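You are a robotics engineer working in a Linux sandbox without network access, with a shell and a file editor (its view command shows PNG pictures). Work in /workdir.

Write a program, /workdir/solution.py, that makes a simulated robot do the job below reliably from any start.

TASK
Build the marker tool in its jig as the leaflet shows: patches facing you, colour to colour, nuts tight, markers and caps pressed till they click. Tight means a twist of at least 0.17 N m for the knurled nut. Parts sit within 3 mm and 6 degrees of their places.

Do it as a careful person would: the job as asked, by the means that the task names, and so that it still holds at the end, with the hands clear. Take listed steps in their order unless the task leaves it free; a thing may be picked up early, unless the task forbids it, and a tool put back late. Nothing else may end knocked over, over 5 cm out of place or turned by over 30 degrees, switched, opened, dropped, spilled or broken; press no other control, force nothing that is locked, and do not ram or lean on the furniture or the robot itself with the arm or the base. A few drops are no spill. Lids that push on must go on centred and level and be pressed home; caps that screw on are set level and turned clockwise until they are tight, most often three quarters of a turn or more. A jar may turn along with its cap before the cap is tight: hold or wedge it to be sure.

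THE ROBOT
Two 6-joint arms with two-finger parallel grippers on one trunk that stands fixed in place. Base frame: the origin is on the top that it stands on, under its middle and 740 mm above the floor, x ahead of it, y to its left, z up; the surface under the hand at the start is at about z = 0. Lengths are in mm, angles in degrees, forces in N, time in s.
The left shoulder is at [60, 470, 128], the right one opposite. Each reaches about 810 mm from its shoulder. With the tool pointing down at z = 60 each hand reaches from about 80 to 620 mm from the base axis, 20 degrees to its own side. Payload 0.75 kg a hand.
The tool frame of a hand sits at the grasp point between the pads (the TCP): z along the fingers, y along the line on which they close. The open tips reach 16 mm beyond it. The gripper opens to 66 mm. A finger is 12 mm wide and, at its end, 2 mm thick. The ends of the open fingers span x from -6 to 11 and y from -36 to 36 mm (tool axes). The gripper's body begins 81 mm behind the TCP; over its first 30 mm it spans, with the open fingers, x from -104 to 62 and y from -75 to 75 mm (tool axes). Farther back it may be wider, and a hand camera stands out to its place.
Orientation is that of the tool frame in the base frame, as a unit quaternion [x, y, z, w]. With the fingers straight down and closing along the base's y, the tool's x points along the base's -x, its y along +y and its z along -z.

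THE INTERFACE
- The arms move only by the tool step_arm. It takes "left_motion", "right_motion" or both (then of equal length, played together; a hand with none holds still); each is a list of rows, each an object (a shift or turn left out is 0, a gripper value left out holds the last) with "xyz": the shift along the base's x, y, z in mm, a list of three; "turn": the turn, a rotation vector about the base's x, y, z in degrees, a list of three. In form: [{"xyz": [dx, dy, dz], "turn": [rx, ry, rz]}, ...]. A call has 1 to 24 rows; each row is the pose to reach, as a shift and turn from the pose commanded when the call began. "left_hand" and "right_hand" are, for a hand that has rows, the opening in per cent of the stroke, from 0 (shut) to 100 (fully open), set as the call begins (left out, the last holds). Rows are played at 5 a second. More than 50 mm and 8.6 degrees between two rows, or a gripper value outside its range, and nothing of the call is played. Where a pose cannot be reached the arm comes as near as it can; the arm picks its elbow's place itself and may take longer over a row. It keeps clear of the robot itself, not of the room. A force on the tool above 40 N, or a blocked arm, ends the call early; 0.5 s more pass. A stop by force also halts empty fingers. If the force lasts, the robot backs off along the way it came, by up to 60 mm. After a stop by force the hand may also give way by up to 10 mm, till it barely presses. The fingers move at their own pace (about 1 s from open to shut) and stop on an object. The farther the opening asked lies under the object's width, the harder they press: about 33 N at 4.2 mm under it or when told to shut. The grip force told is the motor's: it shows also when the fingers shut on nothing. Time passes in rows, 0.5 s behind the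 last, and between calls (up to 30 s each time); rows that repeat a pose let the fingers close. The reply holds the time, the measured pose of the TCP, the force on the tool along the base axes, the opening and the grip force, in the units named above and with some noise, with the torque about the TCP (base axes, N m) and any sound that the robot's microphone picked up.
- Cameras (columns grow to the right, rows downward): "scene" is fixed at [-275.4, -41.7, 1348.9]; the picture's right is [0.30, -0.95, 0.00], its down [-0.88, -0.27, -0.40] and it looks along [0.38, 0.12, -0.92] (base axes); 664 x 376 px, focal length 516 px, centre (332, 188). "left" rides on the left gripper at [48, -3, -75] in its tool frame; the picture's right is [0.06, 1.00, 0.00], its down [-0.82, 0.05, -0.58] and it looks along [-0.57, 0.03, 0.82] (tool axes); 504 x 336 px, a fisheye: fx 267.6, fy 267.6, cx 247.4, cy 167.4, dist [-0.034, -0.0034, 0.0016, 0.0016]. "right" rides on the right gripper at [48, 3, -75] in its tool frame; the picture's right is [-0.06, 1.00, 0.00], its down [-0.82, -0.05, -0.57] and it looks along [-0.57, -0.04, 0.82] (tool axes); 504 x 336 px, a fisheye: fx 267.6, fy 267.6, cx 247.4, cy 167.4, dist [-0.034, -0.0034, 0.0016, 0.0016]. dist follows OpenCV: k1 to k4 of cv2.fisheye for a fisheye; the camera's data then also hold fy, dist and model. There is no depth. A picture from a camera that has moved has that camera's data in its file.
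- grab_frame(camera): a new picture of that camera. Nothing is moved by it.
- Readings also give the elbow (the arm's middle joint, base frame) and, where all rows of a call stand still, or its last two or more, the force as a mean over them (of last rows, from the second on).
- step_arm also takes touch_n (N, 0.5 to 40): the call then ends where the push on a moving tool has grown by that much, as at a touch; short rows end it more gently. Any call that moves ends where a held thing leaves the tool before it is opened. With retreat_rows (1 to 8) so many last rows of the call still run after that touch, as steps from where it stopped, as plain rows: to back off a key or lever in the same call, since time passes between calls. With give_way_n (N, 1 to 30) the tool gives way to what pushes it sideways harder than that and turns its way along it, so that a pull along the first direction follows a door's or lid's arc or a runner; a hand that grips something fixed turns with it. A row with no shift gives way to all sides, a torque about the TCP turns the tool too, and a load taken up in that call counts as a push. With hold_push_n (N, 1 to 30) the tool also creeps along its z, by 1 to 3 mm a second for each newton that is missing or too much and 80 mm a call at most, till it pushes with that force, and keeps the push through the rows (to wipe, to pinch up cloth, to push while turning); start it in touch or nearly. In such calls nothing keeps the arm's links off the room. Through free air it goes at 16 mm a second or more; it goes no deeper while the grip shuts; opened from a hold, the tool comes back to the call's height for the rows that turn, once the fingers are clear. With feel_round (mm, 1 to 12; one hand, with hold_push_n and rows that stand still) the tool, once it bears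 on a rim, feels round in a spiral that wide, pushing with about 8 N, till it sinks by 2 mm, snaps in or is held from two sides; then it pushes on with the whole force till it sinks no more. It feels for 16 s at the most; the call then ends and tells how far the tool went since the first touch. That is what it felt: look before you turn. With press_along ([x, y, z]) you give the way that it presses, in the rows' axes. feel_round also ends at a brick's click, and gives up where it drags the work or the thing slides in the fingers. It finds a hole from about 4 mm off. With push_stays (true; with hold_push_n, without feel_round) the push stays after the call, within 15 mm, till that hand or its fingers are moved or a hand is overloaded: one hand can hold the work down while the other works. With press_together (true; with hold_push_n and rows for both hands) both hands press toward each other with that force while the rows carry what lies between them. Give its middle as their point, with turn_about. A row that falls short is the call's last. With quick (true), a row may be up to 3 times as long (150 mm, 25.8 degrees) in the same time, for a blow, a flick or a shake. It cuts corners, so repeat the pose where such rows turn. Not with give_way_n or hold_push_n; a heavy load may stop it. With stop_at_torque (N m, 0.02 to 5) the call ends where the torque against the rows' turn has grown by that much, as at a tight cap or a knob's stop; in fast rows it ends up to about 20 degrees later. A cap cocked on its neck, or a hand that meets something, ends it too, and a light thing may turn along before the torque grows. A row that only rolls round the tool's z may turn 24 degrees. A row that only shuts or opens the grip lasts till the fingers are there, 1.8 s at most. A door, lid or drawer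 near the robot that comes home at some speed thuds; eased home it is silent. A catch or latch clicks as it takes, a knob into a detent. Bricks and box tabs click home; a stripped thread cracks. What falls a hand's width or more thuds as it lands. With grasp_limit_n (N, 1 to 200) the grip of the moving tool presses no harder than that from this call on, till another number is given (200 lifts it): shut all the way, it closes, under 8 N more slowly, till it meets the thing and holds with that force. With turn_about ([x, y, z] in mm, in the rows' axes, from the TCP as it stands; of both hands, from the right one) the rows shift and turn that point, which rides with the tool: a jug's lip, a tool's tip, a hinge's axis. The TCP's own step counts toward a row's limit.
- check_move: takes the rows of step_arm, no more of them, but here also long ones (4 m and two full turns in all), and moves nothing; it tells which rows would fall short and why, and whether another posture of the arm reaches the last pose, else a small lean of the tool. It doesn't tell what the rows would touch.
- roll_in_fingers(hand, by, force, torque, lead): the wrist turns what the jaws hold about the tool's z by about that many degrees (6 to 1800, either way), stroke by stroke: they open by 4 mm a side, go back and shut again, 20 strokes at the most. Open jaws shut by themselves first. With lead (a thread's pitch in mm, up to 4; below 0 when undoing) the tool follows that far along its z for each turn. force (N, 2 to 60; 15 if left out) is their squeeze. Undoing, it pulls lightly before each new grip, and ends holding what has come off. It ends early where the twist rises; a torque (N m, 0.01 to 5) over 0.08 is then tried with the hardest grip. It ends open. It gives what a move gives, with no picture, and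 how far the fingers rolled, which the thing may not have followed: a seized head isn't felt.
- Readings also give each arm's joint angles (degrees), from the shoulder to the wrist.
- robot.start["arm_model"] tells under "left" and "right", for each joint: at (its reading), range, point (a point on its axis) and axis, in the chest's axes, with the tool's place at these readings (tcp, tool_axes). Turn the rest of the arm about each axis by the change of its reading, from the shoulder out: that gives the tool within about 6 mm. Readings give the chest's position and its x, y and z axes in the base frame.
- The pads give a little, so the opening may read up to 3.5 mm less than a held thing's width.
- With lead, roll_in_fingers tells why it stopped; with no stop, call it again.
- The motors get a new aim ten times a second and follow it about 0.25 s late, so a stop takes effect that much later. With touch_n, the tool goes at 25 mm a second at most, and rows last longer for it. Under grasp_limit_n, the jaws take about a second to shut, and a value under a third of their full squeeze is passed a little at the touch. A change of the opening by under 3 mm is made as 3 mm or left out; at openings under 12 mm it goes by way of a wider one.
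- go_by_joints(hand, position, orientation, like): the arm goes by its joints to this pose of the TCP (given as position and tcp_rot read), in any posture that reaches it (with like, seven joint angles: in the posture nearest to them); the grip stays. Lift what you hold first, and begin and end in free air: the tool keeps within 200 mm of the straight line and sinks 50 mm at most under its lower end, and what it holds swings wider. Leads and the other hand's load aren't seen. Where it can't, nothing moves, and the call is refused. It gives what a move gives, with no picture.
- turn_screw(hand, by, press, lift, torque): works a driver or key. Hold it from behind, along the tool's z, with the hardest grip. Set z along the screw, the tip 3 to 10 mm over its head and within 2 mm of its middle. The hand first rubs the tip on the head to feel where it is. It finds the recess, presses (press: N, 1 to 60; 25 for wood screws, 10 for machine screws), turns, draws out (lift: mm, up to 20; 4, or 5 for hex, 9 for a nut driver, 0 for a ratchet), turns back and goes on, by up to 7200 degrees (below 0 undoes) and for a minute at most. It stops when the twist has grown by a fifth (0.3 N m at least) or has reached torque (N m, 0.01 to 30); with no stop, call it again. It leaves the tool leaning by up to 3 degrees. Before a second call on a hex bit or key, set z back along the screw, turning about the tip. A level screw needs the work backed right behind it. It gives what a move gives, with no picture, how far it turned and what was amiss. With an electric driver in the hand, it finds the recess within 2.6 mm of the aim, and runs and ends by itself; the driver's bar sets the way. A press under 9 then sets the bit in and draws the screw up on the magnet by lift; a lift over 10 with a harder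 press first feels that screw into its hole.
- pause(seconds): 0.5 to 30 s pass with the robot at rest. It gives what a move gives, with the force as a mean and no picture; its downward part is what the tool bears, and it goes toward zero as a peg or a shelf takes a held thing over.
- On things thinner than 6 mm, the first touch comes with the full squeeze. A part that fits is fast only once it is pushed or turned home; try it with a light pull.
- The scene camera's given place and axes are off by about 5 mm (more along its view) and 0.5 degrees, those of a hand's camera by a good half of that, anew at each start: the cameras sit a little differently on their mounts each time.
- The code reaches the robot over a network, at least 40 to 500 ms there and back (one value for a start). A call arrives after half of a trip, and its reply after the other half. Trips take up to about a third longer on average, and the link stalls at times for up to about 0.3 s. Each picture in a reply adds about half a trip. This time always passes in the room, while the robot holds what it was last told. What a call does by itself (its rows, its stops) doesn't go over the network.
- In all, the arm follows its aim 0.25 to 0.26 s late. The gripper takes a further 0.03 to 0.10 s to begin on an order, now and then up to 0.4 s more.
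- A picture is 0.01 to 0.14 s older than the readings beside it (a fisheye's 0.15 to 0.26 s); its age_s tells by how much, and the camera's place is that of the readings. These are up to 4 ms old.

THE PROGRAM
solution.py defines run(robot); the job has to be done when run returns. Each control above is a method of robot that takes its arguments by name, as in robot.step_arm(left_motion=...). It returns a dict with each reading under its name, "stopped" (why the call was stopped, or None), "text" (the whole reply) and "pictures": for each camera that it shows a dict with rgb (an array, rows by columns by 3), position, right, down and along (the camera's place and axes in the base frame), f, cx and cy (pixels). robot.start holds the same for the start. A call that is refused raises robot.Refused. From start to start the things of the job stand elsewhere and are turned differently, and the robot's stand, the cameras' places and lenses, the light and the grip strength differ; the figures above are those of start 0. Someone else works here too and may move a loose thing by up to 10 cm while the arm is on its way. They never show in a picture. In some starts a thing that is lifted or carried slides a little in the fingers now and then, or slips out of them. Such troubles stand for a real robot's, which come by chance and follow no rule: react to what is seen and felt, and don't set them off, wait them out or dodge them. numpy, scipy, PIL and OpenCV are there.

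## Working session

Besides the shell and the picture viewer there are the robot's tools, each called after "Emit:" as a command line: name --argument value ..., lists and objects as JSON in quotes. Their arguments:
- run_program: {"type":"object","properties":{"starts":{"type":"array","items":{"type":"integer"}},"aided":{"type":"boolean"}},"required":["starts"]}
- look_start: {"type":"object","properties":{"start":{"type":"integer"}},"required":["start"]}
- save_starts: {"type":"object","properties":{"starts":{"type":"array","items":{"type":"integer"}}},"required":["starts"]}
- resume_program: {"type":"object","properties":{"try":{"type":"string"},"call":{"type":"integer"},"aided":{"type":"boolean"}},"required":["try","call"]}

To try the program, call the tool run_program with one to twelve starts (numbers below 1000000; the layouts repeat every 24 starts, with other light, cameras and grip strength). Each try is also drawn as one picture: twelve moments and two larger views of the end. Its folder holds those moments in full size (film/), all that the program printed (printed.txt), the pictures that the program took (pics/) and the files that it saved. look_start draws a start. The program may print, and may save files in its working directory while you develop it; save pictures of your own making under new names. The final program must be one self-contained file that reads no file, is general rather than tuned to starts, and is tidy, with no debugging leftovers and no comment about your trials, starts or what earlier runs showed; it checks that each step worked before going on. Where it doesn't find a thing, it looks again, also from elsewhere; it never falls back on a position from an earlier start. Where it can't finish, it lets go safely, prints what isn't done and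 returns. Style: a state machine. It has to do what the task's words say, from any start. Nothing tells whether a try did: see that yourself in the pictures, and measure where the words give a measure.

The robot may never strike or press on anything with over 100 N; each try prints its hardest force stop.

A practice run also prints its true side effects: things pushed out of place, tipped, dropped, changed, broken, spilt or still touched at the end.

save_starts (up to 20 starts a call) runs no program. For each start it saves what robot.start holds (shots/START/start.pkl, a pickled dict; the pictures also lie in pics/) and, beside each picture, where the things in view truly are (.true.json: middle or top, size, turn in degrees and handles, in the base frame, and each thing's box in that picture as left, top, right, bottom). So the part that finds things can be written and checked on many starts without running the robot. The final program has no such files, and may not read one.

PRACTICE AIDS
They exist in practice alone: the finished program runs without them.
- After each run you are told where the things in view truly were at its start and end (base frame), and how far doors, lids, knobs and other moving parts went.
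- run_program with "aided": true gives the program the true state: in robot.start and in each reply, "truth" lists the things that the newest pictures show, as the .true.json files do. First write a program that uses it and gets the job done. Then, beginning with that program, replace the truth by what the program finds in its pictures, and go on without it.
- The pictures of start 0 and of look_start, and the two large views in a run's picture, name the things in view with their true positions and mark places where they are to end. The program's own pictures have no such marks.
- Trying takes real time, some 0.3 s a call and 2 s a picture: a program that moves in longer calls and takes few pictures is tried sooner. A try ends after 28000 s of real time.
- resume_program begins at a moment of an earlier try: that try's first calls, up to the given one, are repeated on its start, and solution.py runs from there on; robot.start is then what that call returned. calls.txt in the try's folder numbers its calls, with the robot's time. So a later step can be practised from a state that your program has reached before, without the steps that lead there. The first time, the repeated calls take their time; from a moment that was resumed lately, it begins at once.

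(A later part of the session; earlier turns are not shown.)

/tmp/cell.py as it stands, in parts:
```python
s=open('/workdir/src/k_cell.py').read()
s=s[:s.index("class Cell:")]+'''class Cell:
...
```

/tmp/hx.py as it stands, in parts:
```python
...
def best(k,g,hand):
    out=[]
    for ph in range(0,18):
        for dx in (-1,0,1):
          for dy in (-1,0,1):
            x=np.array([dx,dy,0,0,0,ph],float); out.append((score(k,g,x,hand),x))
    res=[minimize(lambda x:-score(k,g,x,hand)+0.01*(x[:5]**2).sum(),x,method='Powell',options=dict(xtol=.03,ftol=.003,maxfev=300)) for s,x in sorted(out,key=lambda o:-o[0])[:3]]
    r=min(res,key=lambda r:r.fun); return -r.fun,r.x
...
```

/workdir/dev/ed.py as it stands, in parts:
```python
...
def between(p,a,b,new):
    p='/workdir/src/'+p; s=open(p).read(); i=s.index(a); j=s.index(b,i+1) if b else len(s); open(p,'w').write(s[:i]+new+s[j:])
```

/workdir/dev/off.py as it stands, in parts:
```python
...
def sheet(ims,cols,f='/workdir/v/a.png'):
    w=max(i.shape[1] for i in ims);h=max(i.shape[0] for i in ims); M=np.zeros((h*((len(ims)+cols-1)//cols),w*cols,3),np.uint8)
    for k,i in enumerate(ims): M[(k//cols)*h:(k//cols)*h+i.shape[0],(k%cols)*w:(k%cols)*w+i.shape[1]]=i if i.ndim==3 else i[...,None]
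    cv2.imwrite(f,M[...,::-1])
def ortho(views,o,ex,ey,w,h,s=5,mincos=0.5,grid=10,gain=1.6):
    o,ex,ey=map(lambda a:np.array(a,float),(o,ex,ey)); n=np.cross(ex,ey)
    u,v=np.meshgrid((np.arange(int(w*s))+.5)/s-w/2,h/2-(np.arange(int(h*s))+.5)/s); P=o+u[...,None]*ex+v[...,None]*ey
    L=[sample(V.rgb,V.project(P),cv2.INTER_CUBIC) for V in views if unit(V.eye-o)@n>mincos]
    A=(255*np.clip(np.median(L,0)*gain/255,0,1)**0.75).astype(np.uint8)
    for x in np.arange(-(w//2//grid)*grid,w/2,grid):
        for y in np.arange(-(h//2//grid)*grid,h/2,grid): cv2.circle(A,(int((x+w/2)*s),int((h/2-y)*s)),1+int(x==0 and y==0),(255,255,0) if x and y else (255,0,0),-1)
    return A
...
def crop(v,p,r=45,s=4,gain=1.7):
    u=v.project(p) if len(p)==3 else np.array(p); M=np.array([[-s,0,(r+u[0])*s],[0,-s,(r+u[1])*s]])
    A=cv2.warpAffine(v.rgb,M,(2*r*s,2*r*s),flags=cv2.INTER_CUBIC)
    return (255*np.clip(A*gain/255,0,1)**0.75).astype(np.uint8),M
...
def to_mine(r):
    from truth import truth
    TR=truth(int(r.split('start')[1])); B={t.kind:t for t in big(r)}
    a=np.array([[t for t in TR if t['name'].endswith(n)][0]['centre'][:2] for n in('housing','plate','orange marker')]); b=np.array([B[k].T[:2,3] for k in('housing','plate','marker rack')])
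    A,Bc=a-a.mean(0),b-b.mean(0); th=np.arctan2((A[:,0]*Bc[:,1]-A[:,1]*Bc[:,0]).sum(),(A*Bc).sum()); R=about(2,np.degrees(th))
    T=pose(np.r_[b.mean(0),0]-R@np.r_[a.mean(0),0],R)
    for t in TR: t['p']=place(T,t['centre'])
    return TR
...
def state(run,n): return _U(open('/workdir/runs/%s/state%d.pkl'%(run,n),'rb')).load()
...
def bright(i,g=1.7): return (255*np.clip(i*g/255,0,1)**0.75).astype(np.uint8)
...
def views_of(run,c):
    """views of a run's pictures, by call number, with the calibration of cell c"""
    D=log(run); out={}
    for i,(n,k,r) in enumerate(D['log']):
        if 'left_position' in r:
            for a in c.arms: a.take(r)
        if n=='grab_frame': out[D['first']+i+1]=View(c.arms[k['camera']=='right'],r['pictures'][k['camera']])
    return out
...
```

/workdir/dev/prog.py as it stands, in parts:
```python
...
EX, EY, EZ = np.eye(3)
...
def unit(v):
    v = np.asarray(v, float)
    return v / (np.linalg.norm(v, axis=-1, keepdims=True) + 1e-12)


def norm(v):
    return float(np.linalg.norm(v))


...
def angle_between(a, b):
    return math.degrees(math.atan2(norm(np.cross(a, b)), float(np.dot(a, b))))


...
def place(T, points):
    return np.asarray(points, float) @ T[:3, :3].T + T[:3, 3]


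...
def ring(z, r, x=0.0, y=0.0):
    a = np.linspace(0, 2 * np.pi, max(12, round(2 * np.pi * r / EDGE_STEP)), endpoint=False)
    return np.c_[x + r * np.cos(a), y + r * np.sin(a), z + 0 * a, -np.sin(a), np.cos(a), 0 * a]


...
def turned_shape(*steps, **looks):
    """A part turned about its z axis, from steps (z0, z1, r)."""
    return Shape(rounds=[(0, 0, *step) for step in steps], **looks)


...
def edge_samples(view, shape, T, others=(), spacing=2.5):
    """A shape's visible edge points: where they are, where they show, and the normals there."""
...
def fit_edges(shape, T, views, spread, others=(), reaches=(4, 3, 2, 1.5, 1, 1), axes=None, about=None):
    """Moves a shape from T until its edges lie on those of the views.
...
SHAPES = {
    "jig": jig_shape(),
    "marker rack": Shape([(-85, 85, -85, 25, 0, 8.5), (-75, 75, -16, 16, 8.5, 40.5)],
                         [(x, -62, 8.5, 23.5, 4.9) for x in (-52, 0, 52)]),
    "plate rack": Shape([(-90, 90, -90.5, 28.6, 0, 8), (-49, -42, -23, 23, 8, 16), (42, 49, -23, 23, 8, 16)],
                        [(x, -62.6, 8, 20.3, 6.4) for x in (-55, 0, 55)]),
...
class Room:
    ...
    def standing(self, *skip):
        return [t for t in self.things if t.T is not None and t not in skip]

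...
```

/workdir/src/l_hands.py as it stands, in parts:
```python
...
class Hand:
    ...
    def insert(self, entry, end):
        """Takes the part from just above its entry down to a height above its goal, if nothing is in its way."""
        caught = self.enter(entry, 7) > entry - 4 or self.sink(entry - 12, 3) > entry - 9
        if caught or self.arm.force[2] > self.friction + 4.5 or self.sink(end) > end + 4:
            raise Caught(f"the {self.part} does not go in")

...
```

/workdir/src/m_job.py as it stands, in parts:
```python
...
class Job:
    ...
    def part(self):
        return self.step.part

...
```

```bash
cd /workdir && cat src/i_grasp.py; cat dev/harness.py
```

```text
# ----------------------------------------------------------- planning grasps

PAD_MIDDLE, FINGER_END = 2.7, 16.0
HOVER = 42.0
LEFT_SHOULDER = Linkage("left").shoulder
# For each kind: its width in the fingers, the height of the grasp and that of the fingertips
# when the tool is upright, and how far it is lifted to come free.
GRIPS = {"housing": (34, 68, 59, 30), "plate": (34, 5.5, 1.8, 35), "spring": (20.4, 22, 17.5, 40),
         "plunger": (18, 43, 37, 40), "nut": (23.2, 11, 6, 40), "marker": (11.4, 58, 50, 48), "cap": (15.2, 31, 24, 45)}
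LEANS = {"housing": (0, 15, -15, 30, -30), "plate": (0, 8, -8), "nut": (0,),
         "marker": (0, 15, 25, 35, 45, 55, 65, 75)}
USUAL_LEANS = (0, 12, -12, 22, -22, 32, -32, 45, -45, 55, -55, 65, -65)


class Grasp:
    """A thing's pose in the hand, its width there, the point between the pads, and a cost."""

    def __init__(self, R, point, pad, width, cost):
        self.hold, self.point, self.width, self.cost = inverse(pose(point - R @ pad, R)), point, width, cost


def grasps_of(thing, tilt, cramped):
    """The ways to hold a thing. One that is only ferried, to rest at a tilt, may be held at any slant or by its ends."""
    width, height, tips, _ = GRIPS[thing.kind]
    lying, awkward = is_lying(thing.T), tilt is not None and thing.kind in ROUND
    length = 2 * thing.shape.middle[2]

    def pad(slant, edge):
        deep, slant = height - tips, math.radians(abs(slant))
        if lying:
            deep = min(deep, (thing.shape.rounds[0, 4] - 1.4 - 5.5 * math.sin(slant)) / max(math.cos(slant), 0.1))
        return np.array([PAD_MIDDLE + edge, 0, FINGER_END - deep])

    places = [(height, 0, 0)]
    if awkward and thing.kind != "nut":
        places += [(z, 0, 5 + abs(z / length - 0.5) * 15) for z in length * np.array([0.08, 0.3, 0.92])] if lying else [
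            (height, edge, 8) for edge in (-3.5, 3.5)]
    leans = range(-140, 141, 5 if cramped else 10) if awkward else LEANS.get(thing.kind, USUAL_LEANS)
    best_lean = (angle_between(thing.axis, EZ) + tilt) / 2 if awkward else 0
    for (z, edge, extra), lean, look in itertools.product(places, leans, (0,) if thing.kind in ROUND else (0, 180)):
        if not lying or abs(lean) > 33:
            cost = extra + ((abs(lean) - best_lean) / 22) ** 2 + 3 * (lean < -20 and tilt is None)
            yield Grasp(tool_turn(look, lean), z * EZ, pad(90 - abs(lean), edge), width, cost)
    if awkward and lying and thing.kind in ("spring", "plunger", "cap"):
        for edge, slant, side in itertools.product((0, -3.5, 3.5), (0, 12, -12, 22, -22, 32, -32, 42, -42), (1, -1)):
            R = about(2, slant) @ np.c_[-side * EY, -side * EZ, EX]
            cost = 2 + 6 * (edge != 0) + (slant / 22) ** 2
            yield Grasp(R, thing.shape.middle, pad(slant, edge), np.ptp(thing.shape.rims[:, 2]), cost)


def spins_of(thing, T):
    """The poses that are as good as T, by the thing's symmetry."""
    if thing.kind not in ROUND:
        return [T @ flat_pose(0, 0, 0, a) for a in ((0, 180) if thing.kind == "plate" else (0,))]
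    if is_lying(T):
        level = unit(np.cross(EZ, T[:3, 2]))
        return [pose(T[:3, 3], np.c_[np.cross(y, T[:3, 2]), y, T[:3, 2]]) for y in (level, -level)]
    return [T @ flat_pose(0, 0, 0, a) for a in range(0, 360, 15)]


def sources_of(thing):
    """The equal poses at which a thing may be taken."""
    sources = spins_of(thing, thing.T)
    if thing.kind == "spring" and is_lying(thing.T):
        sources += spins_of(thing, end_for_end(thing))
    return sources


def reachable(arm, T):
    """The joint readings for a pose in the usual posture, or None."""
    return next((q for q in arm.solutions(T, 6) if q[4] > 14 and q[2] > 30), None)


def strain(q):
    return (abs(q[5]) / 150) ** 4 + (q[3] / 45) ** 2 + (max(55 - q[2], 0) / 15) ** 2 + (max(40 - q[4], 0) / 20) ** 2


def crowding(room, arm, q, width, thing):
    """A cost for how close the hand comes to other things; infinite where it would touch."""
    balls = body_balls(arm, q, width)
    fingers, floor = balls[:, 3] == 0, support(room.standing(), balls[:, :2])
    if (balls[:, 2] - floor).min() < -1:
        return math.inf
    balls[:, 2] = np.maximum(balls[:, 2], floor + 3)
    gaps = room.gaps(balls, [thing])
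    finger_gap = gaps[fingers].min()
    body_gap = min(gaps[~fingers].min(), (balls[~fingers, 2] - balls[~fingers, 3]).min(), guard_gap(arm, q, width))
    if finger_gap < (-0.9 if room.cramped else 0.8) or body_gap < (0.3 if room.cramped else 3):
        return math.inf
    return 6 / (finger_gap + 1) + 25 / (body_gap + 2)


def backed(T, distance):
    return T @ pose((0, 0, -distance))


def best_approach(room, arm, thing, poses, grasp, rise, bound=math.inf):
    """Of a thing's equal poses, the one best worked at with a grasp: (cost, pose, opening), or None."""
    best, options = None, []
    for T in poses:
        tool = T @ inverse(grasp.hold)
        qs = [reachable(arm, at) for at in (tool, backed(tool, HOVER), shifted(tool, rise * EZ))]
        if all(q is not None and np.abs(q - qs[0]).max() < 60 for q in qs):
            options.append((max(strain(q) for q in qs), T, qs))
    for cost, T, qs in sorted(options, key=lambda option: option[0]):
        eye, point = arm.camera(qs[1])[:3, 3], place(T, [grasp.point])
        screens = [t for t in room.standing(thing) if t.kind in ROUND and t.distance(point)[0] > 8]
        if cost < bound and not any(t.hides(eye, point, 4)[0] for t in screens):
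            for spare in (20, 12, 7):
                width, total = min(grasp.width + spare, 66), cost + 14 / spare
                for q, share in zip(qs, (1, 0.2, 0.2)):
                    if total < bound:
                        total += share * crowding(room, arm, q, width, thing)
                if total < bound:
                    best, bound = (total, T, width), total
    return best


class Plan:
    """How an arm takes a thing (at one of its equal poses) and where it puts it."""

    def __init__(self, cost, arm, grasp, source, opening, target, release):
        self.cost, self.arm, self.grasp = cost, arm, grasp
        self.source, self.opening, self.target, self.release = source, opening, target, release


def takes_of(room, arm, thing, tilt=None):
    """The good ways to take a thing, the best first: (cost, grasp, pose, opening)."""
    takes, bound = [], math.inf
    for grasp in sorted(grasps_of(thing, tilt, room.cramped), key=lambda grasp: grasp.cost):
        take = grasp.cost < bound and best_approach(room, arm, thing, sources_of(thing), grasp, GRIPS[thing.kind][3])
        if take:
            takes.append((grasp.cost + take[0], grasp, *take[1:]))
            bound = bound if tilt is None else min(bound, takes[-1][0] + 5)
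    return sorted(takes, key=lambda take: take[0])


def plan_move(room, arm, thing, takes, target, rise):
    """The best plan to bring a thing to a target from a height above it, or None."""
    best, bound = None, math.inf
    for cost, grasp, source, opening in takes:
        put = cost + 1 < bound and best_approach(room, arm, thing, spins_of(thing, target), grasp, rise, bound - cost)
        if put:
            bound = cost + put[0]
            best = Plan(bound, arm, grasp, source, opening, *put[1:])
    return best


def plan_fit(room, arm, thing, goal, rise):
    return plan_move(room, arm, thing, takes_of(room, arm, thing), goal, rise)


def free_spots(room, thing, arm):
    """Free places on the bench where an arm may set a thing down for the left one, the best first."""
    points = Chart([], (120, 440, -80, 460), 20).points(10).reshape(-1, 3)
    gaps = np.min([t.distance(points) for t in room.standing(thing)], axis=0) - thing.shape.radius
    reach = lambda shoulder: np.linalg.norm((points - shoulder)[:, :2], axis=1)
    cost = 900 / np.clip(gaps, 1e-3, 70) + sum(np.maximum(np.abs(reach(shoulder) - 360) - 110, 0) ** 2 / 400
                                               for shoulder in (arm.shoulder, LEFT_SHOULDER))
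    spots = []
    for i in np.argsort(cost):
        if cost[i] < 110 and all(norm(points[i, :2] - spot[:2]) > 35 for spot in spots):
            spots.append(points[i] * (1, 1, 0))
    return spots[:8]


def resting_tilts(thing):
    """How a ferried thing may be set down. A fallen nut is stood up, a quarter of a turn at a time."""
    if thing.kind == "nut" and is_lying(thing.T):
        return 0, 90
    return (90,) if thing.axis[2] < 0.7 or thing.kind in ("cap", "marker") else (0,)


def resting_poses(thing, spot, tilt):
    if tilt:
        return [lying_pose(thing.shape, spot, yaw) for yaw in range(0, 360, 45)]
    return [flat_pose(*spot, yaw) for yaw in ((0,) if thing.kind in ROUND else range(0, 360, 45))]


def plan_aside(room, arm, left, thing, goal, rise, tilt):
    """A plan to set a thing down on the bench, from where the left arm can bring it on; or None."""
    takes, was = takes_of(room, arm, thing, tilt), thing.T
    for spot in free_spots(room, thing, arm) if takes else ():
        options = []
        for thing.T in resting_poses(thing, spot, tilt):
            if thing.kind == "nut" and tilt:
                onward = plan_move(room, left, thing, takes_of(room, left, thing, 0), pose(spot), 50)
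            else:
                onward = plan_fit(room, left, thing, goal, rise)
            if onward is not None:
                options.append((onward.cost, thing.T))
        thing.T = was
        for _, T in sorted(options, key=lambda option: option[0]):
            plan = plan_move(room, arm, thing, takes, T, 50)
            if plan is not None:
                return plan
    return None


def viewpoint(room, arm, point, look, far, skip, slant):
    """Joint readings from which the camera sees a point well, about along a heading; or None."""
    options = []
    for swing, lean, more in itertools.product((0, 25, -25, 55, -55), (5, -12, 22, 40), (0, 45, 100)):
        options.append((abs(swing) / 30 + abs(lean - slant) / 25 + more / 35, look + swing, lean, far + more))
    for _, toward, lean, distance in sorted(options):
        R = tool_turn(toward, lean)
        eye = point - distance * R @ arm.mount[:3, :3] @ unit([0, -0.26, 1])
        q = reachable(arm, pose(eye - R @ arm.true_mount()[:3, 3], R))
        if q is not None and room.clearance(arm, q, 66) > 10:
            if not any(t.hides(eye, point[None], 4)[0] for t in room.standing(*skip)):
                return q
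    return None


# ---- development harness
import pickle as _pk, time as _tm, threading as _th, os as _os, sys as _sys, faulthandler as _fh, traceback as _tb, io as _io
np.set_printoptions(suppress=True,precision=2,linewidth=170)
class _Rec:
    def __init__(s,robot):
        s._r=robot; s.start=robot.start; s.Refused=robot.Refused; s.log=[]; s.truth=robot.start.get('truth'); s.first=0; s.cell=None; s.time=0
    def __getattr__(s,name):
        if name.startswith('_'): raise AttributeError(name)
        def f(**k):
            r=getattr(s._r,name)(**k); s.truth=r.get('truth',s.truth); s.time=r.get('time_s',s.time); d=dict(r)
            if s.cell is not None: d['_arms']=[dict(aim_q=a.aim_q.copy(),fix=a.fix.copy(),hold=a.hold,load=str(a.load)) for a in s.cell.arms]
            s.log.append((name,k,d)); return r
        return f
    def save(s):
        _pk.dump(dict(start=s.start,log=s.log,first=s.first),open('log.pkl','wb'))
class _P(_pk.Pickler):
    def persistent_id(s,o):
        if isinstance(o,_Rec): return 'robot'
        if isinstance(o,Shape):
            for k,v in SHAPES.items():
                if v is o: return 'shape:'+k
        if isinstance(o,dict) and any(isinstance(k,tuple) or k in('open','chroma') for k in o) and all(isinstance(v,(np.ndarray,tuple)) for v in o.values()): return 'cache'
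        if isinstance(o,type) and o.__module__==Thing.__module__: return 'class:'+o.__name__
class _U(_pk.Unpickler):
    def persistent_load(s,k):
        return s.robot if k=='robot' else {} if k=='cache' else SHAPES[k[6:]] if k.startswith('shape:') else globals()[k[6:]]
def _keep(R,obj,note=''):
    n=R.first+len(R.log); _P(open('state%d.pkl'%n,'wb')).dump(obj); print('[%d t=%.0f] %s'%(n,R.time,note))
def _restore(R,run,n):
    u=_U(open('/workdir/runs/%s/state%d.pkl'%(run,n),'rb')); u.robot=R; R.first=n; o=u.load()
    c=o[0] if isinstance(o,tuple) else getattr(o,'cell',o); R.cell=c
    for a in c.arms:
        a.astray=bool(np.any(a.astray)); was=a.read[:3,3]; a.take(R.start)
        if norm(was-a.read[:3,3])>3: print('REPLAY DIVERGED',a.side,was,a.read[:3,3]); a.forget_aim()
    return o
_run0=run
def run(robot):
    R=_Rec(robot); t0=_tm.time()
    def dog():
        _tm.sleep(_LIMIT); print('WATCHDOG'); _sys.stdout.flush(); _fh.dump_traceback(); R.save(); _os._exit(3)
    _th.Thread(target=dog,daemon=True).start()
    try: _run0(R)
    except Exception: print(_tb.format_exc()[-1500:])
    finally:
        R.save(); print('real %.0f s cpu %.0f s'%(_tm.time()-t0,_tm.process_time()))
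```

```bash
cd /workdir && cat > dev/t20.py <<'E'
from off import *
run='053_start105'
job=state(run,803); c=job.cell; V=views_of(run,c)
ks=[k for k in sorted(V) if k>803]; print(ks)
m=[s.part for s in job.steps if str(s.part)=='orange marker'][0]
ims=[]
for k in ks[5:9]:
    v=V[k]; ims.append(cv2.resize(bright(v.rgb)[::-1,::-1],None,fx=1.3,fy=1.3)); 
    A,M=crop(v,place(m.T,(0,0,100)),55,4)
    for u in edge_samples(v,m.shape,m.T,c.room.standing(m),spacing=2.5)[1]: cv2.circle(A,tuple(int(x) for x in M@np.r_[u,1]),1,(255,0,0),-1)
    ims.append(A)
sheet(ims,2)
E
cd dev && python3 t20.py
```

```text
[806, 809, 812, 814, 822, 826, 828, 838, 840, 851, 853, 860, 862, 871, 873, 880, 882, 892, 894]
```

View /workdir/v/a.png

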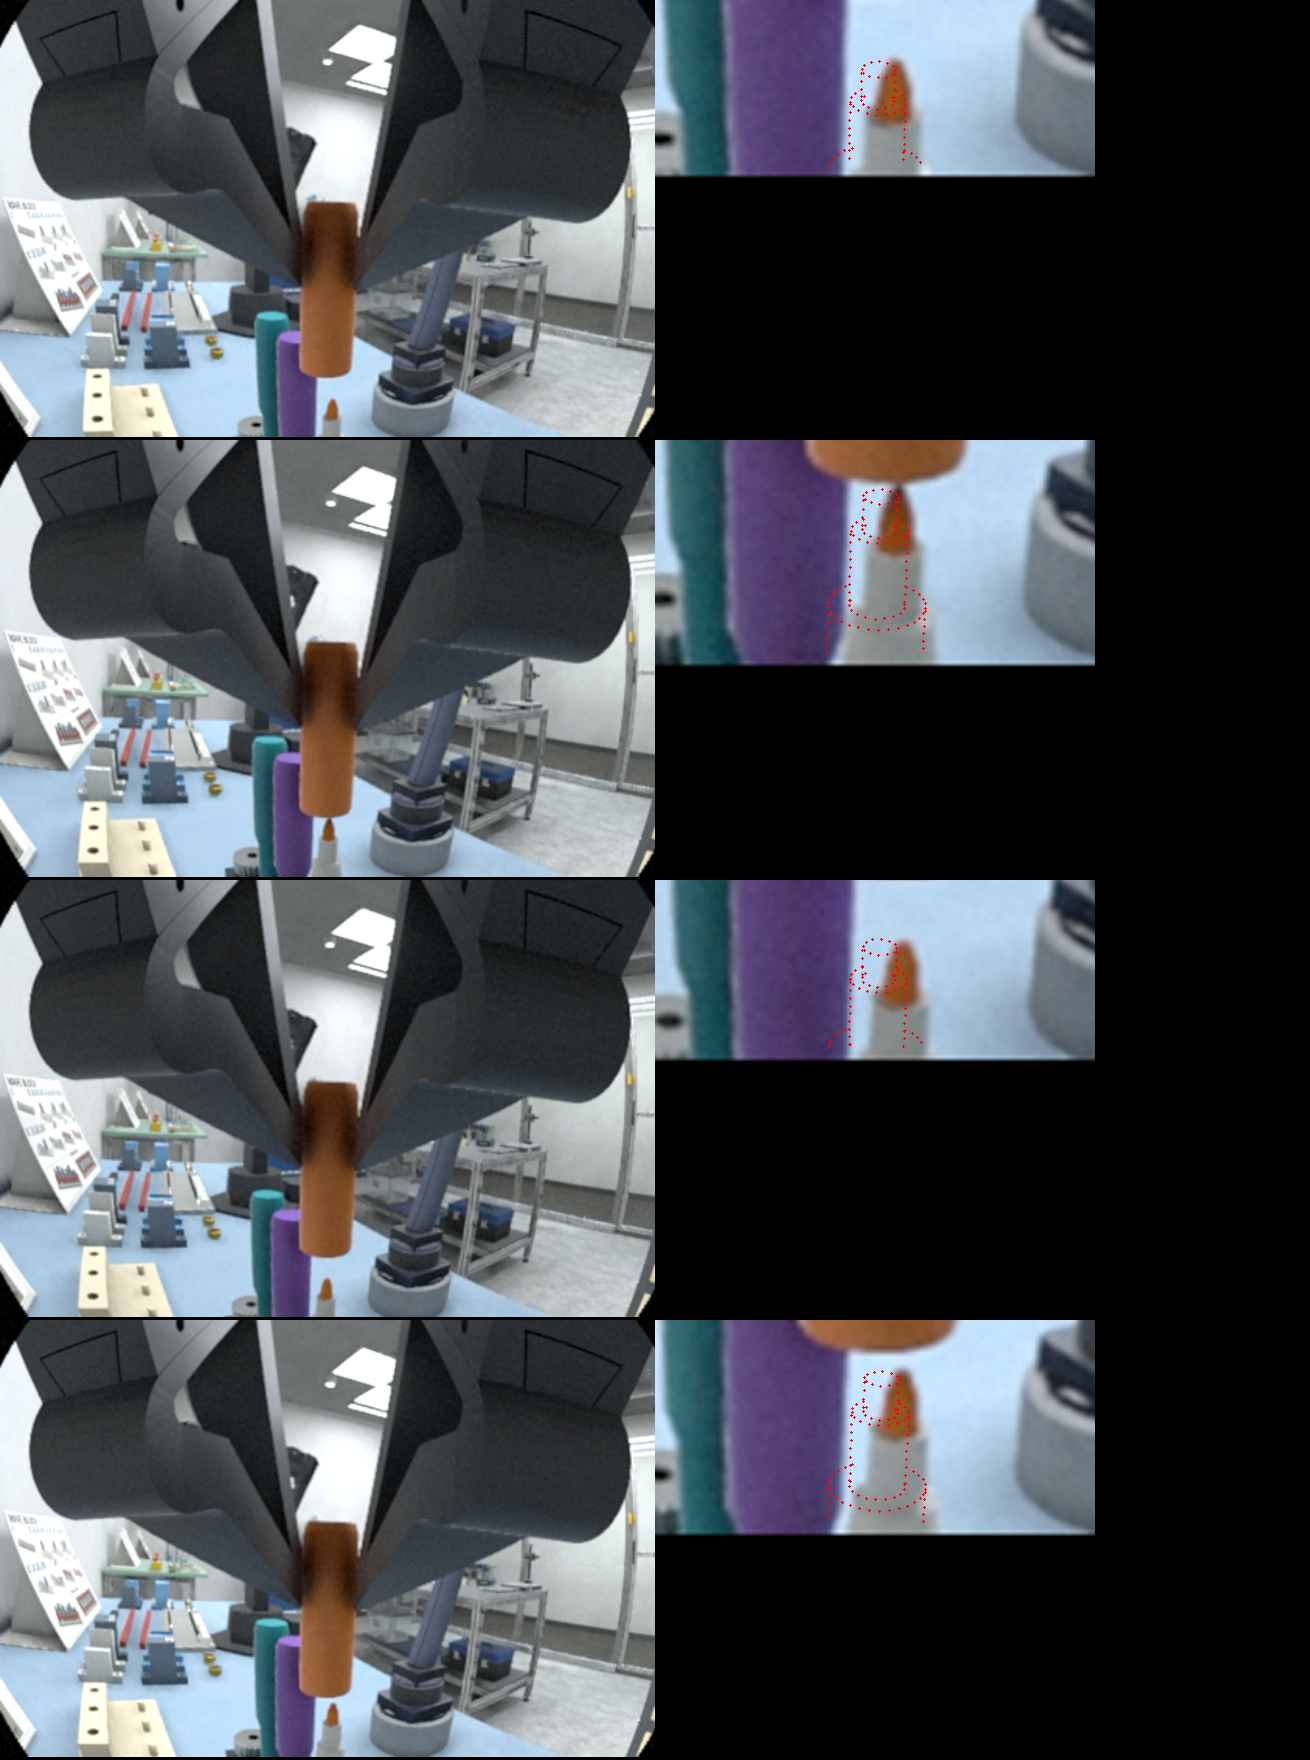

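```bash
cd /workdir && cat > dev/t21.py <<'E'
from off import *
run='053_start105'
job=state(run,648); c=job.cell; V=views_of(run,c)
ims=[]
for name,ks in (('teal marker',[k for k in sorted(V) if 660<k<675][-2:]),('orange marker',[828,853]),('orange marker',[k for k in sorted(V) if 615<k<=626][-1:]),('teal marker',[k for k in sorted(V) if 539<k<=567][1:3])):
  m=[s.part for s in job.steps if str(s.part)==name][0]
  for k in ks:
    v=V[k]; T=m.T
    if k<560 : T=state(run,539).steps[10].part.T
    o=place(T,(0,0,102)); n=unit((v.eye-o)*(1,1,0)); ex=np.cross(EZ,n)
    print(k,norm(v.eye-o),angle_between(v.eye-o,n))
    ims.append(ortho([v],o,ex,EZ,20,50,s=14,mincos=0,grid=5))
sheet(ims,7)
E
cd dev && python3 t21.py
```

```text
666 113.10076711287908 30.830591742789228
668 109.24416046336331 27.26515585861413
828 118.21667241818628 35.151182054125776
853 117.46929594728239 35.684001928764175
626 103.2693864053106 27.47663070073268
543 80.27714354437309 30.71985693762252
549 95.55107049007464 48.21986821379657
```

View /workdir/v/a.png

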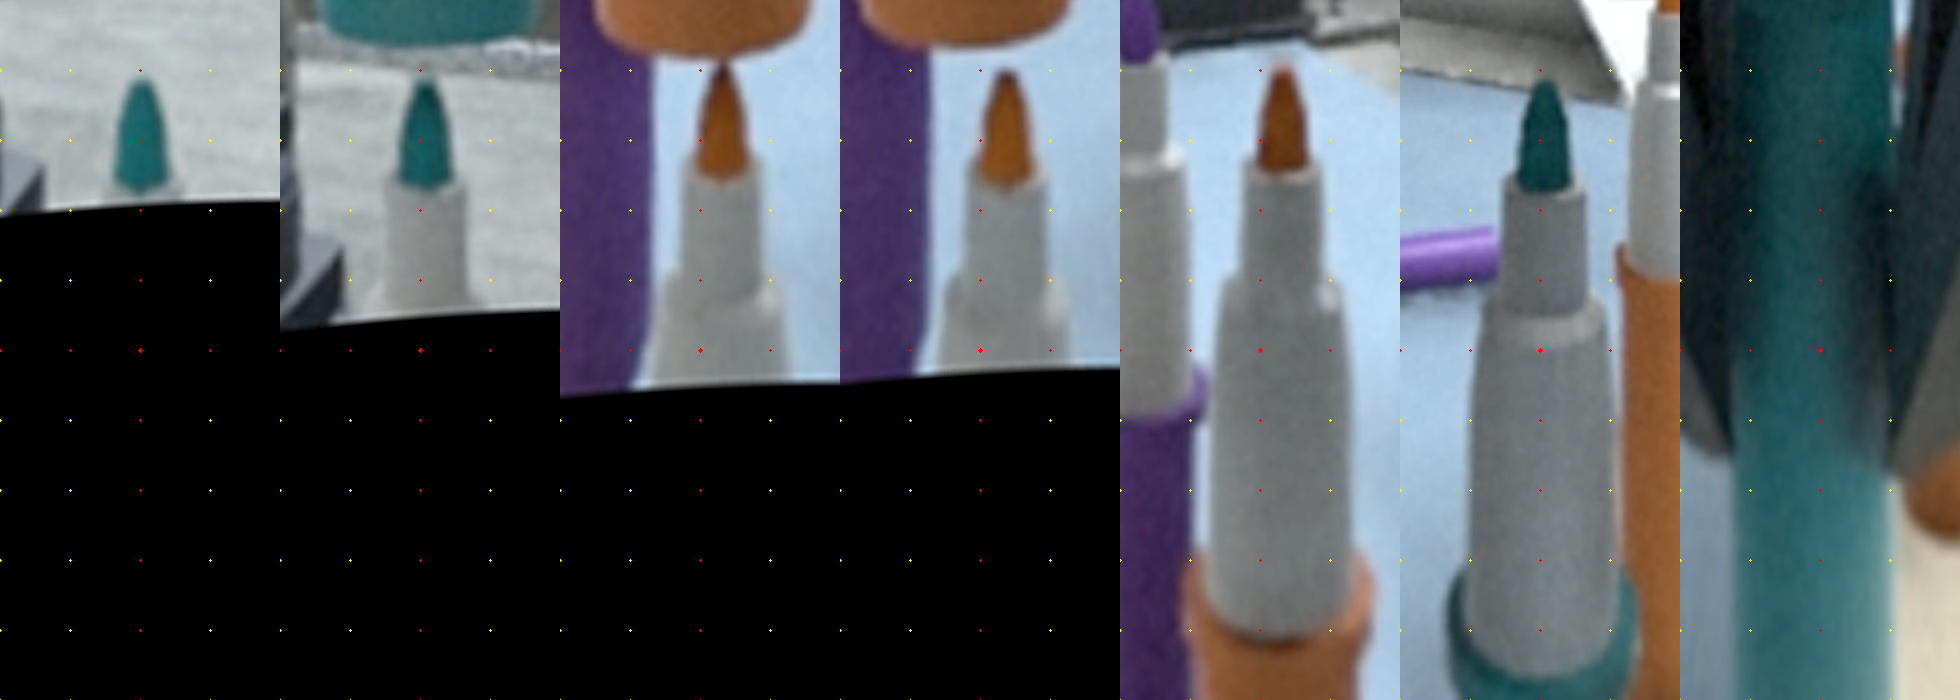

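```bash
cd /workdir && for r in 049 053; do awk '/^(teal|purple|orange) marker/{m=$0} /^(teal|purple|orange) cap/{m=""} /check|anchor|pick|hold/{if(m!="")print substr(m,1,14), $0}' runs/$r*/printed.txt | cut -c1-120; done; sed -n '/^def seated_pose/,/^def /p;/^def refit/,/^def /p;/^def held_part/,/^def /p' src/h_find.py
```

```text
teal marker le   pick teal marker [ 0.78  0.04 -0.49  0.12 -0.06 -0.01] 0.8
teal marker le   pick teal marker [-0.16  0.33 -0.45  0.08  0.05  0.01] 0.77
teal marker le   hold [-0.06  0.41  0.33 -0.18 -0.24  0.05] 0.46 10.7
teal marker le   hold [ 0.62  0.3   0.29 -0.06  0.08  0.02] 0.48 10.7
teal marker le   anchor [ 0.24  0.06 -0.7 ] [ 0.98 -0.54 -0.85] 0.72 2.35
teal marker le   hold [ 0.6   0.3   0.33 -0.07  0.06  0.02] 0.44 10.7
teal marker le   anchor [ 0.46  0.17 -0.33] [ 1.12  0.12 -0.44] 0.7 4.3
teal marker le   check [-0.62  0.04 -0.94  0.08  0.4   0.  ] 0.51
purple marker    pick purple marker [-1.58  0.75 -0.6  -0.09 -0.16 -0.02] 0.78
purple marker    pick purple marker [ 0.68 -0.16 -0.45  0.03  0.05  0.  ] 0.8
purple marker    hold [ 0.63  0.2   0.19 -0.    0.11  0.  ] 0.55 10.7
purple marker    hold [ 0.04  0.53  0.82 -0.15  0.01  0.21] 0.45 10.7
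purple marker    anchor [ 0.17 -0.39  0.18] [ 0.17 -0.39  0.18] 0.0 3.8
purple marker    hold [ 0.01  0.52  0.87 -0.13 -0.14  0.19] 0.47 10.7
purple marker    anchor [ 0.43 -0.36  0.12] [ 0.43 -0.36  0.12] 0.0 4.05
purple marker    check [ 0.58 -0.85 -0.89  0.05  0.13  0.  ] 0.41
orange marker    pick orange marker [ 0.65  0.24 -0.21  0.01 -0.1  -0.01] 0.71
orange marker    pick orange marker [-0.44  0.81 -0.82  0.18  0.16  0.03] 0.81
orange marker    hold [ 0.29 -0.62  0.11  0.76  0.16 -0.35] 0.54 10.7
orange marker    hold [ 0.48 -0.35  0.03  0.53  0.24 -0.25] 0.52 10.7
orange marker    anchor [ 0.48  0.35 -0.18] [ 1.55 -0.23 -0.56] 0.77 4.24
orange marker    hold [ 0.59 -0.28 -0.05  0.48  0.3  -0.22] 0.52 10.7
orange marker    anchor [ 0.64  0.34 -0.38] [ 1.75 -0.21 -0.6 ] 0.71 4.48
orange marker    check [ 1.31 -0.26  0.09 -0.03 -0.24 -0.  ] 0.55
teal marker le   pick teal marker [-0.16 -0.3  -0.51 -0.12 -0.05 -0.05] 0.7
teal marker le   pick teal marker [-0.24  0.63  0.37 -0.1  -0.08 -0.04] 0.66
teal marker le   hold [-0.53 -0.7   0.31  0.65 -0.59 -0.18] 0.44 10.4
teal marker le   hold [ 0.75 -0.68  0.01  0.59  0.13 -0.16] 0.48 10.4
teal marker le   anchor [-0.6   0.74 -0.46] [-1.19  0.75 -0.81] 0.7 4.48
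teal marker le   hold [ 0.8  -0.65  0.03  0.58  0.19 -0.15] 0.49 10.4
teal marker le   anchor [-0.64  0.41 -0.34] [-1.35  0.56 -0.77] 0.6 4.48
teal marker le   check [-0.73  0.03 -0.74  0.09  0.09 -0.  ] 0.53
purple marker    pick purple marker [-1.26  0.55 -0.83 -0.16  0.17 -0.01] 0.71
purple marker    pick purple marker [-0.11 -0.06 -0.49 -0.01 -0.16 -0.02] 0.72
purple marker    hold [ 1.16  0.01  0.45  0.04  0.82 -0.04] 0.55 10.4
purple marker    hold [ 1.62 -0.12  0.42  0.09  1.04 -0.09] 0.5 10.4
purple marker    anchor [-0.65  0.38 -0.04] [-0.66  0.38 -0.04] 0.0 4.0
purple marker    hold [ 1.74  0.74  0.27 -0.24  1.14  0.25] 0.45 10.4
purple marker    anchor [-0.66  0.38 -0.06] [-0.51  1.21 -0.54] 0.22 4.52
purple marker    check [-0.23  0.58 -1.14 -0.32 -0.23 -0.  ] 0.49
orange marker    pick orange marker [-0.66  0.81 -0.15 -0.01  0.08  0.01] 0.69
orange marker    pick orange marker [-0.09 -0.21 -0.85 -0.1   0.   -0.02] 0.7
orange marker    hold [ 0.44 -0.18  0.16  0.21 -0.04 -0.1 ] 0.47 10.4
orange marker    hold [ 0.87  0.   -0.04  0.09  0.21 -0.04] 0.48 10.4
orange marker    anchor [ 0.15  0.78 -0.32] [-1.03  0.54 -0.61] 0.66 4.45
orange marker    hold [ 0.9   0.01 -0.07  0.08  0.18 -0.04] 0.48 10.4
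orange marker    anchor [ 0.2   0.5  -0.29] [-0.86  0.52 -0.52] 0.61 4.45
orange marker    check [ 0.1  -0.26 -0.93 -0.27 -0.59  0.  ] 0.55
def refit(thing, views, others, slack=3.0):
    """A resting part's pose as the views show it, and how sure it is that it is there (above 0.4: it is)."""
    shape, T, lying = thing.shape, thing.T, is_lying(thing.T)
    under = support(others, (thing.middle + np.outer((-1, 0, 1), thing.axis) * (shape.radius + 4))[:, :2])
    level = thing.kind in ROUND and (not lying or np.ptp(under) == 0 and thing.kind != "nut")
    if level and lying:
        T = lying_pose(shape, np.r_[thing.middle[:2], under[1]], azimuth(thing.axis))
    if thing.kind == "spring":
        blob = Blob(views, None, others, thing.middle, 45)
        T, _ = blob.climb(shape, T, np.vstack([SLIDES, SPIN]) if lying else SLIDES, (2, 1, 0.4))
        return T, blob.contrast(shape, T)
    tilt, rise = 0.5 if level else 4.0, 0.25 if thing.kind == "nut" else 0.7
    T, share = fit_edges(shape, T, views, (slack, slack, rise, tilt, tilt, slack), others, (6, 4, 3, 2, 1.5, 1, 1))
    if thing.kind == "nut":
        return T, min(share * 1.3, nut_likeness(T, views, others))
    return T, min(share * 1.3, 1.5 * colour_shown(thing, T, views, others) if thing.colour else 1)


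def held_part(view, thing, hold, point):
def held_part(view, thing, hold, point):
    """A thing's pose in the hand, where it may have slid down or turned about a point, and how sure that is."""
    if thing.kind == "spring":
        return held_spring(view, hold)

    def fit(slid, spread, reaches):
        T = shifted(view.tool @ hold, -slid * EZ)
        return fit_edges(thing.shape, T, [view], spread, (), reaches, view.tool[:3, :3], point)

    def merit(fit):
        shift = place(fit[0], point) - place(view.tool @ hold, point)
        return fit[1] + 0.08 * (fit is fits[0]) - 0.015 * norm(shift[:2]) - 0.04 * max(shift[2], 0)

    fits = [fit(0, (0.4, 0.4, 0.5, 1, 0.6, 1), (4, 3, 2, 1.5, 1, 1))]
    fits += [fit(slid, (1.5, 0.4, 1.5, 1, 4, 1), (8, 5, 3, 2, 1.5, 1, 1)) for slid in (0, 4, 9)]
    T, share = max(fits, key=merit)
    return inverse(view.tool) @ T, share


def held_spring(view, hold):
def seated_pose(thing, views, others):
    """The pose of a part that is in its place or stands proud of it, and the share of its edges found."""
    spread = (0.5, 0.5, 3, 0.4, 0.4, 0.4) if thing.kind in ROUND else (2, 2, 3, 2, 2, 2)
    fits = [fit_edges(thing.shape, shifted(thing.T, up * EZ), views, spread, others, (6, 4, 3, 2, 1.5, 1, 1))
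            for up in (0, 5, 10, 16)]
    return max(fits, key=lambda fit: fit[1] + 0.05 * (fit is fits[0]))


def glints_in(mouth, view):
```

```bash
cd /workdir && cat > dev/t22.py <<'E'
from off import *
import re
S=[]
for run in ('053_start105','049_start132'):
    marks=[(int(m[1]),m[2]) for m in re.finditer(r'\[(\d+) t=\d+\] (.*)',open(f'/workdir/runs/{run}/printed.txt').read())]
    V=views_of(run,state(run,marks[0][0]).cell)
    for (a,_),(b,name) in zip(marks,marks[1:]):
        if 'marker' not in name: continue
        ks=[k for k in sorted(V) if a<k<=b]; ja,jb=state(run,a),state(run,b)
        pa=[s.part for s in ja.steps if str(s.part)==name][0]; pb=[s.part for s in jb.steps if str(s.part)==name][0]
        S+=[(V[k],pa.T,ja.room.standing(pa)) for k in ks[:2]]+[(V[ks[-1]],pb.T,jb.room.standing(pb))]
print(len(S))
def shape(p):
    f0,f1,rf,rb,c,rc,s,n,rn,rt=p
    return turned_shape((3,f0,5.7),(f0,f1,rf),(f1,c,rb),(c,s,rc),(s,n,rn),(n,118,rt),(118,121,1.1),smooth=True,marks=[ring(f1,rf),ring(f1,rb),ring(s,rc-.3),ring(n,rt+.1)])
def score(sh,S=S):
    R=[fit_edges(sh,T,[v],(1,1,.7,.7,.7,.1),o,(4,3,2,1.5,1,1)) for v,T,o in S]
    return np.mean([r[1] for r in R]),np.mean([r[0][2,3]-s[1][2,3] for r,s in zip(R,S)])
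print('old',score(SHAPES['marker']))
p=np.array([82.3,84,6.85,5.05,99,4.6,105,113.7,2.85,1.7]); st=np.array([1,.5,.2,.15,2,.15,.5,.5,.15,.15]); best=score(shape(p)); print(best)
for it in range(3):
    for j in range(len(p)):
        for d in(1,-1):
            q=p.copy(); q[j]+=d*st[j]; s=score(shape(q))
            if s[0]>best[0]+.001: p,best=q,s; break
    print(p,best)
E
cd dev && time timeout 500 python3 t22.py
```

```text
18
old (np.float64(0.5376253739390076), np.float64(-0.2557478655214069))
(np.float64(0.7084145202609211), np.float64(0.9127875645578629))
[ 81.3   84.     6.85   5.2   99.     4.6  104.5  113.7    3.     1.7 ] (np.float64(0.7182485498795149), np.float64(1.0114911095685881))
[ 81.3   83.5    6.85   5.2   99.     4.6  104.5  113.7    3.     1.7 ] (np.float64(0.7259486330249126), np.float64(1.1109783452513082))
[ 81.3   83.5    6.85   5.2   99.     4.6  104.5  113.7    3.     1.7 ] (np.float64(0.7259486330249126), np.float64(1.1109783452513082))
real	0m30.816s
user	0m30.124s
sys	0m0.459s
```

```bash
cd /workdir && cat dev/ed.py && python3 - <<'E'
import sys; sys.path.insert(0,'dev')
from ed import *
between('src/f_parts.py','    "marker": turned_shape','    "cap": turned','''    "marker": turned_shape((3, 82.3, 5.7), (82.3, 84.6, 6.85), (84.6, 100, 5.2), (100, 105.6, 4.6), (105.6, 114.7, 3),
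                           (114.7, 119, 1.7), (119, 122, 1.1), smooth=True,
                           marks=[ring(*circle) for circle in ((3, 5.7), (84.6, 6.85), (84.6, 5.2), (105.6, 4.3), (114.7, 1.8))]),
''')
E
tail -8 src/f_parts.py; cat > dev/t23.py <<'E'
from off import *
run='053_start105'
job=state(run,803); c=job.cell; V=views_of(run,c)
for name,ks in (('teal marker',[666,668]),('purple marker',[k for k in sorted(V) if 722<k<770]),('orange marker',[k for k in sorted(V) if k>825])):
  m=[s.part for s in job.steps if str(s.part)==name][0]
  for k in ks:
    v=V[k]; o=place(m.T,(0,0,105)); n=unit((o-v.eye)*(1,1,0)); ex=np.cross(n,EZ)
    T,sh=fit_edges(m.shape,m.T,[v],(1.2,1.2,0.5,0.1,0.1,0.2),c.room.standing(m),(6,4,3,2,1.5,1,1))
    d=place(T,(0,0,105))-o; print(name,k,np.array([d@ex,d@n,d[2]]),round(sh,2),len(edge_samples(v,m.shape,T,c.room.standing(m))[0]))
E
cd dev; python3 t23.py
```

```text
def sub(p,a,b,n=1):
    p='/workdir/src/'+p; s=open(p).read(); assert s.count(a)>=1,(p,a); assert n==0 or s.count(a)==1,('many',p,a); open(p,'w').write(s.replace(a,b))
def between(p,a,b,new):
    p='/workdir/src/'+p; s=open(p).read(); i=s.index(a); j=s.index(b,i+1) if b else len(s); open(p,'w').write(s[:i]+new+s[j:])
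                   [ring(10, 10.2, x) for x in BORES] + [ring(10, 3.5, x) for x in STUDS]),
    "spring": turned_shape((0, 30, 10.2), clear=True),
    "plunger": turned_shape((2, 34.5, 10.95), (34.5, 50, 9), marks=[ring(50, 6.1)]),
    "nut": turned_shape((5.8, 14.05, 11.8), (14.05, 16, 11), (0, 5.8, 7), smooth=True, marks=[
        ring(*circle) for circle in ((0, 3.15), (0, 7), (5.8, 11.8), (14.05, 11.8), (16, 11), (16, 3.15))]),
    "marker": turned_shape((3, 84.5, 5.7), (84.5, 86.3, 7), (86.3, 107.6, 5), (107.6, 117, 2.85), (117, 121, 1.7)),
    "cap": turned_shape((0, 47, 7.4), (47, 49.1, 6.6), marks=[ring(0, 7.35), ring(0, 5.9), ring(49.1, 6.6)], smooth=True),
}
teal marker 666 [0. 0. 0.] 0.0 0
teal marker 668 [0. 0. 0.] 0.0 0
purple marker 726 [0. 0. 0.] 0.0 0
purple marker 728 [0. 0. 0.] 0.0 0
purple marker 737 [0. 0. 0.] 0.0 0
purple marker 739 [0. 0. 0.] 0.0 0
purple marker 749 [0. 0. 0.] 0.0 0
purple marker 751 [0. 0. 0.] 0.0 0
purple marker 758 [0. 0. 0.] 0.0 0
purple marker 760 [0. 0. 0.] 0.0 0
orange marker 826 [ 1.49 -1.46 -0.41] 0.46 61
orange marker 828 [1.44 1.02 0.38] 0.3 114
orange marker 838 [-0.18 -0.14 -0.12] 0.16 70
orange marker 840 [1.03 0.28 0.02] 0.14 109
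orange marker 851 [-0.27  0.17  0.  ] 0.15 70
orange marker 853 [0.96 1.22 0.19] 0.13 112
orange marker 860 [-0.51 -0.14 -0.16] 0.17 66
orange marker 862 [1.29 0.36 0.15] 0.24 114
orange marker 871 [-0.8  -0.32 -0.19] 0.17 66
orange marker 873 [ 1.43 -1.11 -0.28] 0.32 108
orange marker 880 [-0.03  0.22  0.01] 0.21 76
orange marker 882 [0.08 1.16 0.53] 0.1 113
orange marker 892 [-0.81 -0.02 -0.09] 0.21 62
orange marker 894 [-0.44 -0.45  0.02] 0.19 106Traceback (most recent call last):
  File "<stdin>", line 3, in <module>
  File "/workdir/dev/ed.py", line 4, in between
    p='/workdir/src/'+p; s=open(p).read(); i=s.index(a); j=s.index(b,i+1) if b else len(s); open(p,'w').write(s[:i]+new+s[j:])
                           ~~~~^^^
FileNotFoundError: [Errno 2] No such file or directory: '/workdir/src/src/f_parts.py'
```

```bash
cd /workdir && python3 - <<'E'
import sys; sys.path.insert(0,'dev')
from ed import *
between('f_parts.py','    "marker": turned_shape','    "cap": turned','''    "marker": turned_shape((3, 82.3, 5.7), (82.3, 84.6, 6.85), (84.6, 100, 5.2), (100, 105.6, 4.6), (105.6, 114.7, 3),
                           (114.7, 119, 1.7), (119, 122, 1.1), smooth=True, marks=[
        ring(*circle) for circle in ((3, 5.7), (84.6, 6.85), (84.6, 5.2), (105.6, 4.3), (114.7, 1.8))]),
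''')
E
sed -i 's/state(run,803)/state(run,648)/' dev/t23.py; cd dev; python3 t23.py
```

```text
teal marker 666 [ 0.13 -0.05  0.08] 0.54 24
teal marker 668 [ 0.44 -0.21 -0.26] 0.57 44
purple marker 726 [ 1.8  -0.57 -0.05] 0.59 37
purple marker 728 [ 1.82 -0.65  0.08] 0.49 70
purple marker 737 [-0.46  0.61  0.23] 0.5 39
purple marker 739 [-0.24  0.5   0.39] 0.46 74
purple marker 749 [ 1.97 -0.61  0.  ] 0.59 35
purple marker 751 [ 1.99 -0.59  0.02] 0.51 68
purple marker 758 [ 1.95 -0.58 -0.09] 0.56 35
purple marker 760 [ 1.95 -0.66  0.07] 0.45 70
orange marker 826 [1.53 0.52 0.13] 0.6 36
orange marker 828 [1.51 0.55 0.18] 0.52 72
orange marker 838 [-0.53  0.19  0.01] 0.12 38
orange marker 840 [ 0.59 -0.04  0.02] 0.2 65
orange marker 851 [-1.07 -0.15 -0.04] 0.12 35
orange marker 853 [ 0.89 -0.23  0.06] 0.19 69
orange marker 860 [-0.97 -0.74 -0.22] 0.14 34
orange marker 862 [ 0.9  -0.28  0.03] 0.21 73
orange marker 871 [-0.59 -0.49 -0.14] 0.21 34
orange marker 873 [1.59 0.48 0.05] 0.48 70
orange marker 880 [-0.81  0.3   0.08] 0.12 41
orange marker 882 [ 0.55 -0.11 -0.16] 0.17 69
orange marker 892 [-0.84 -0.91 -0.29] 0.15 31
orange marker 894 [-0.29 -0.89 -0.18] 0.19 56
```

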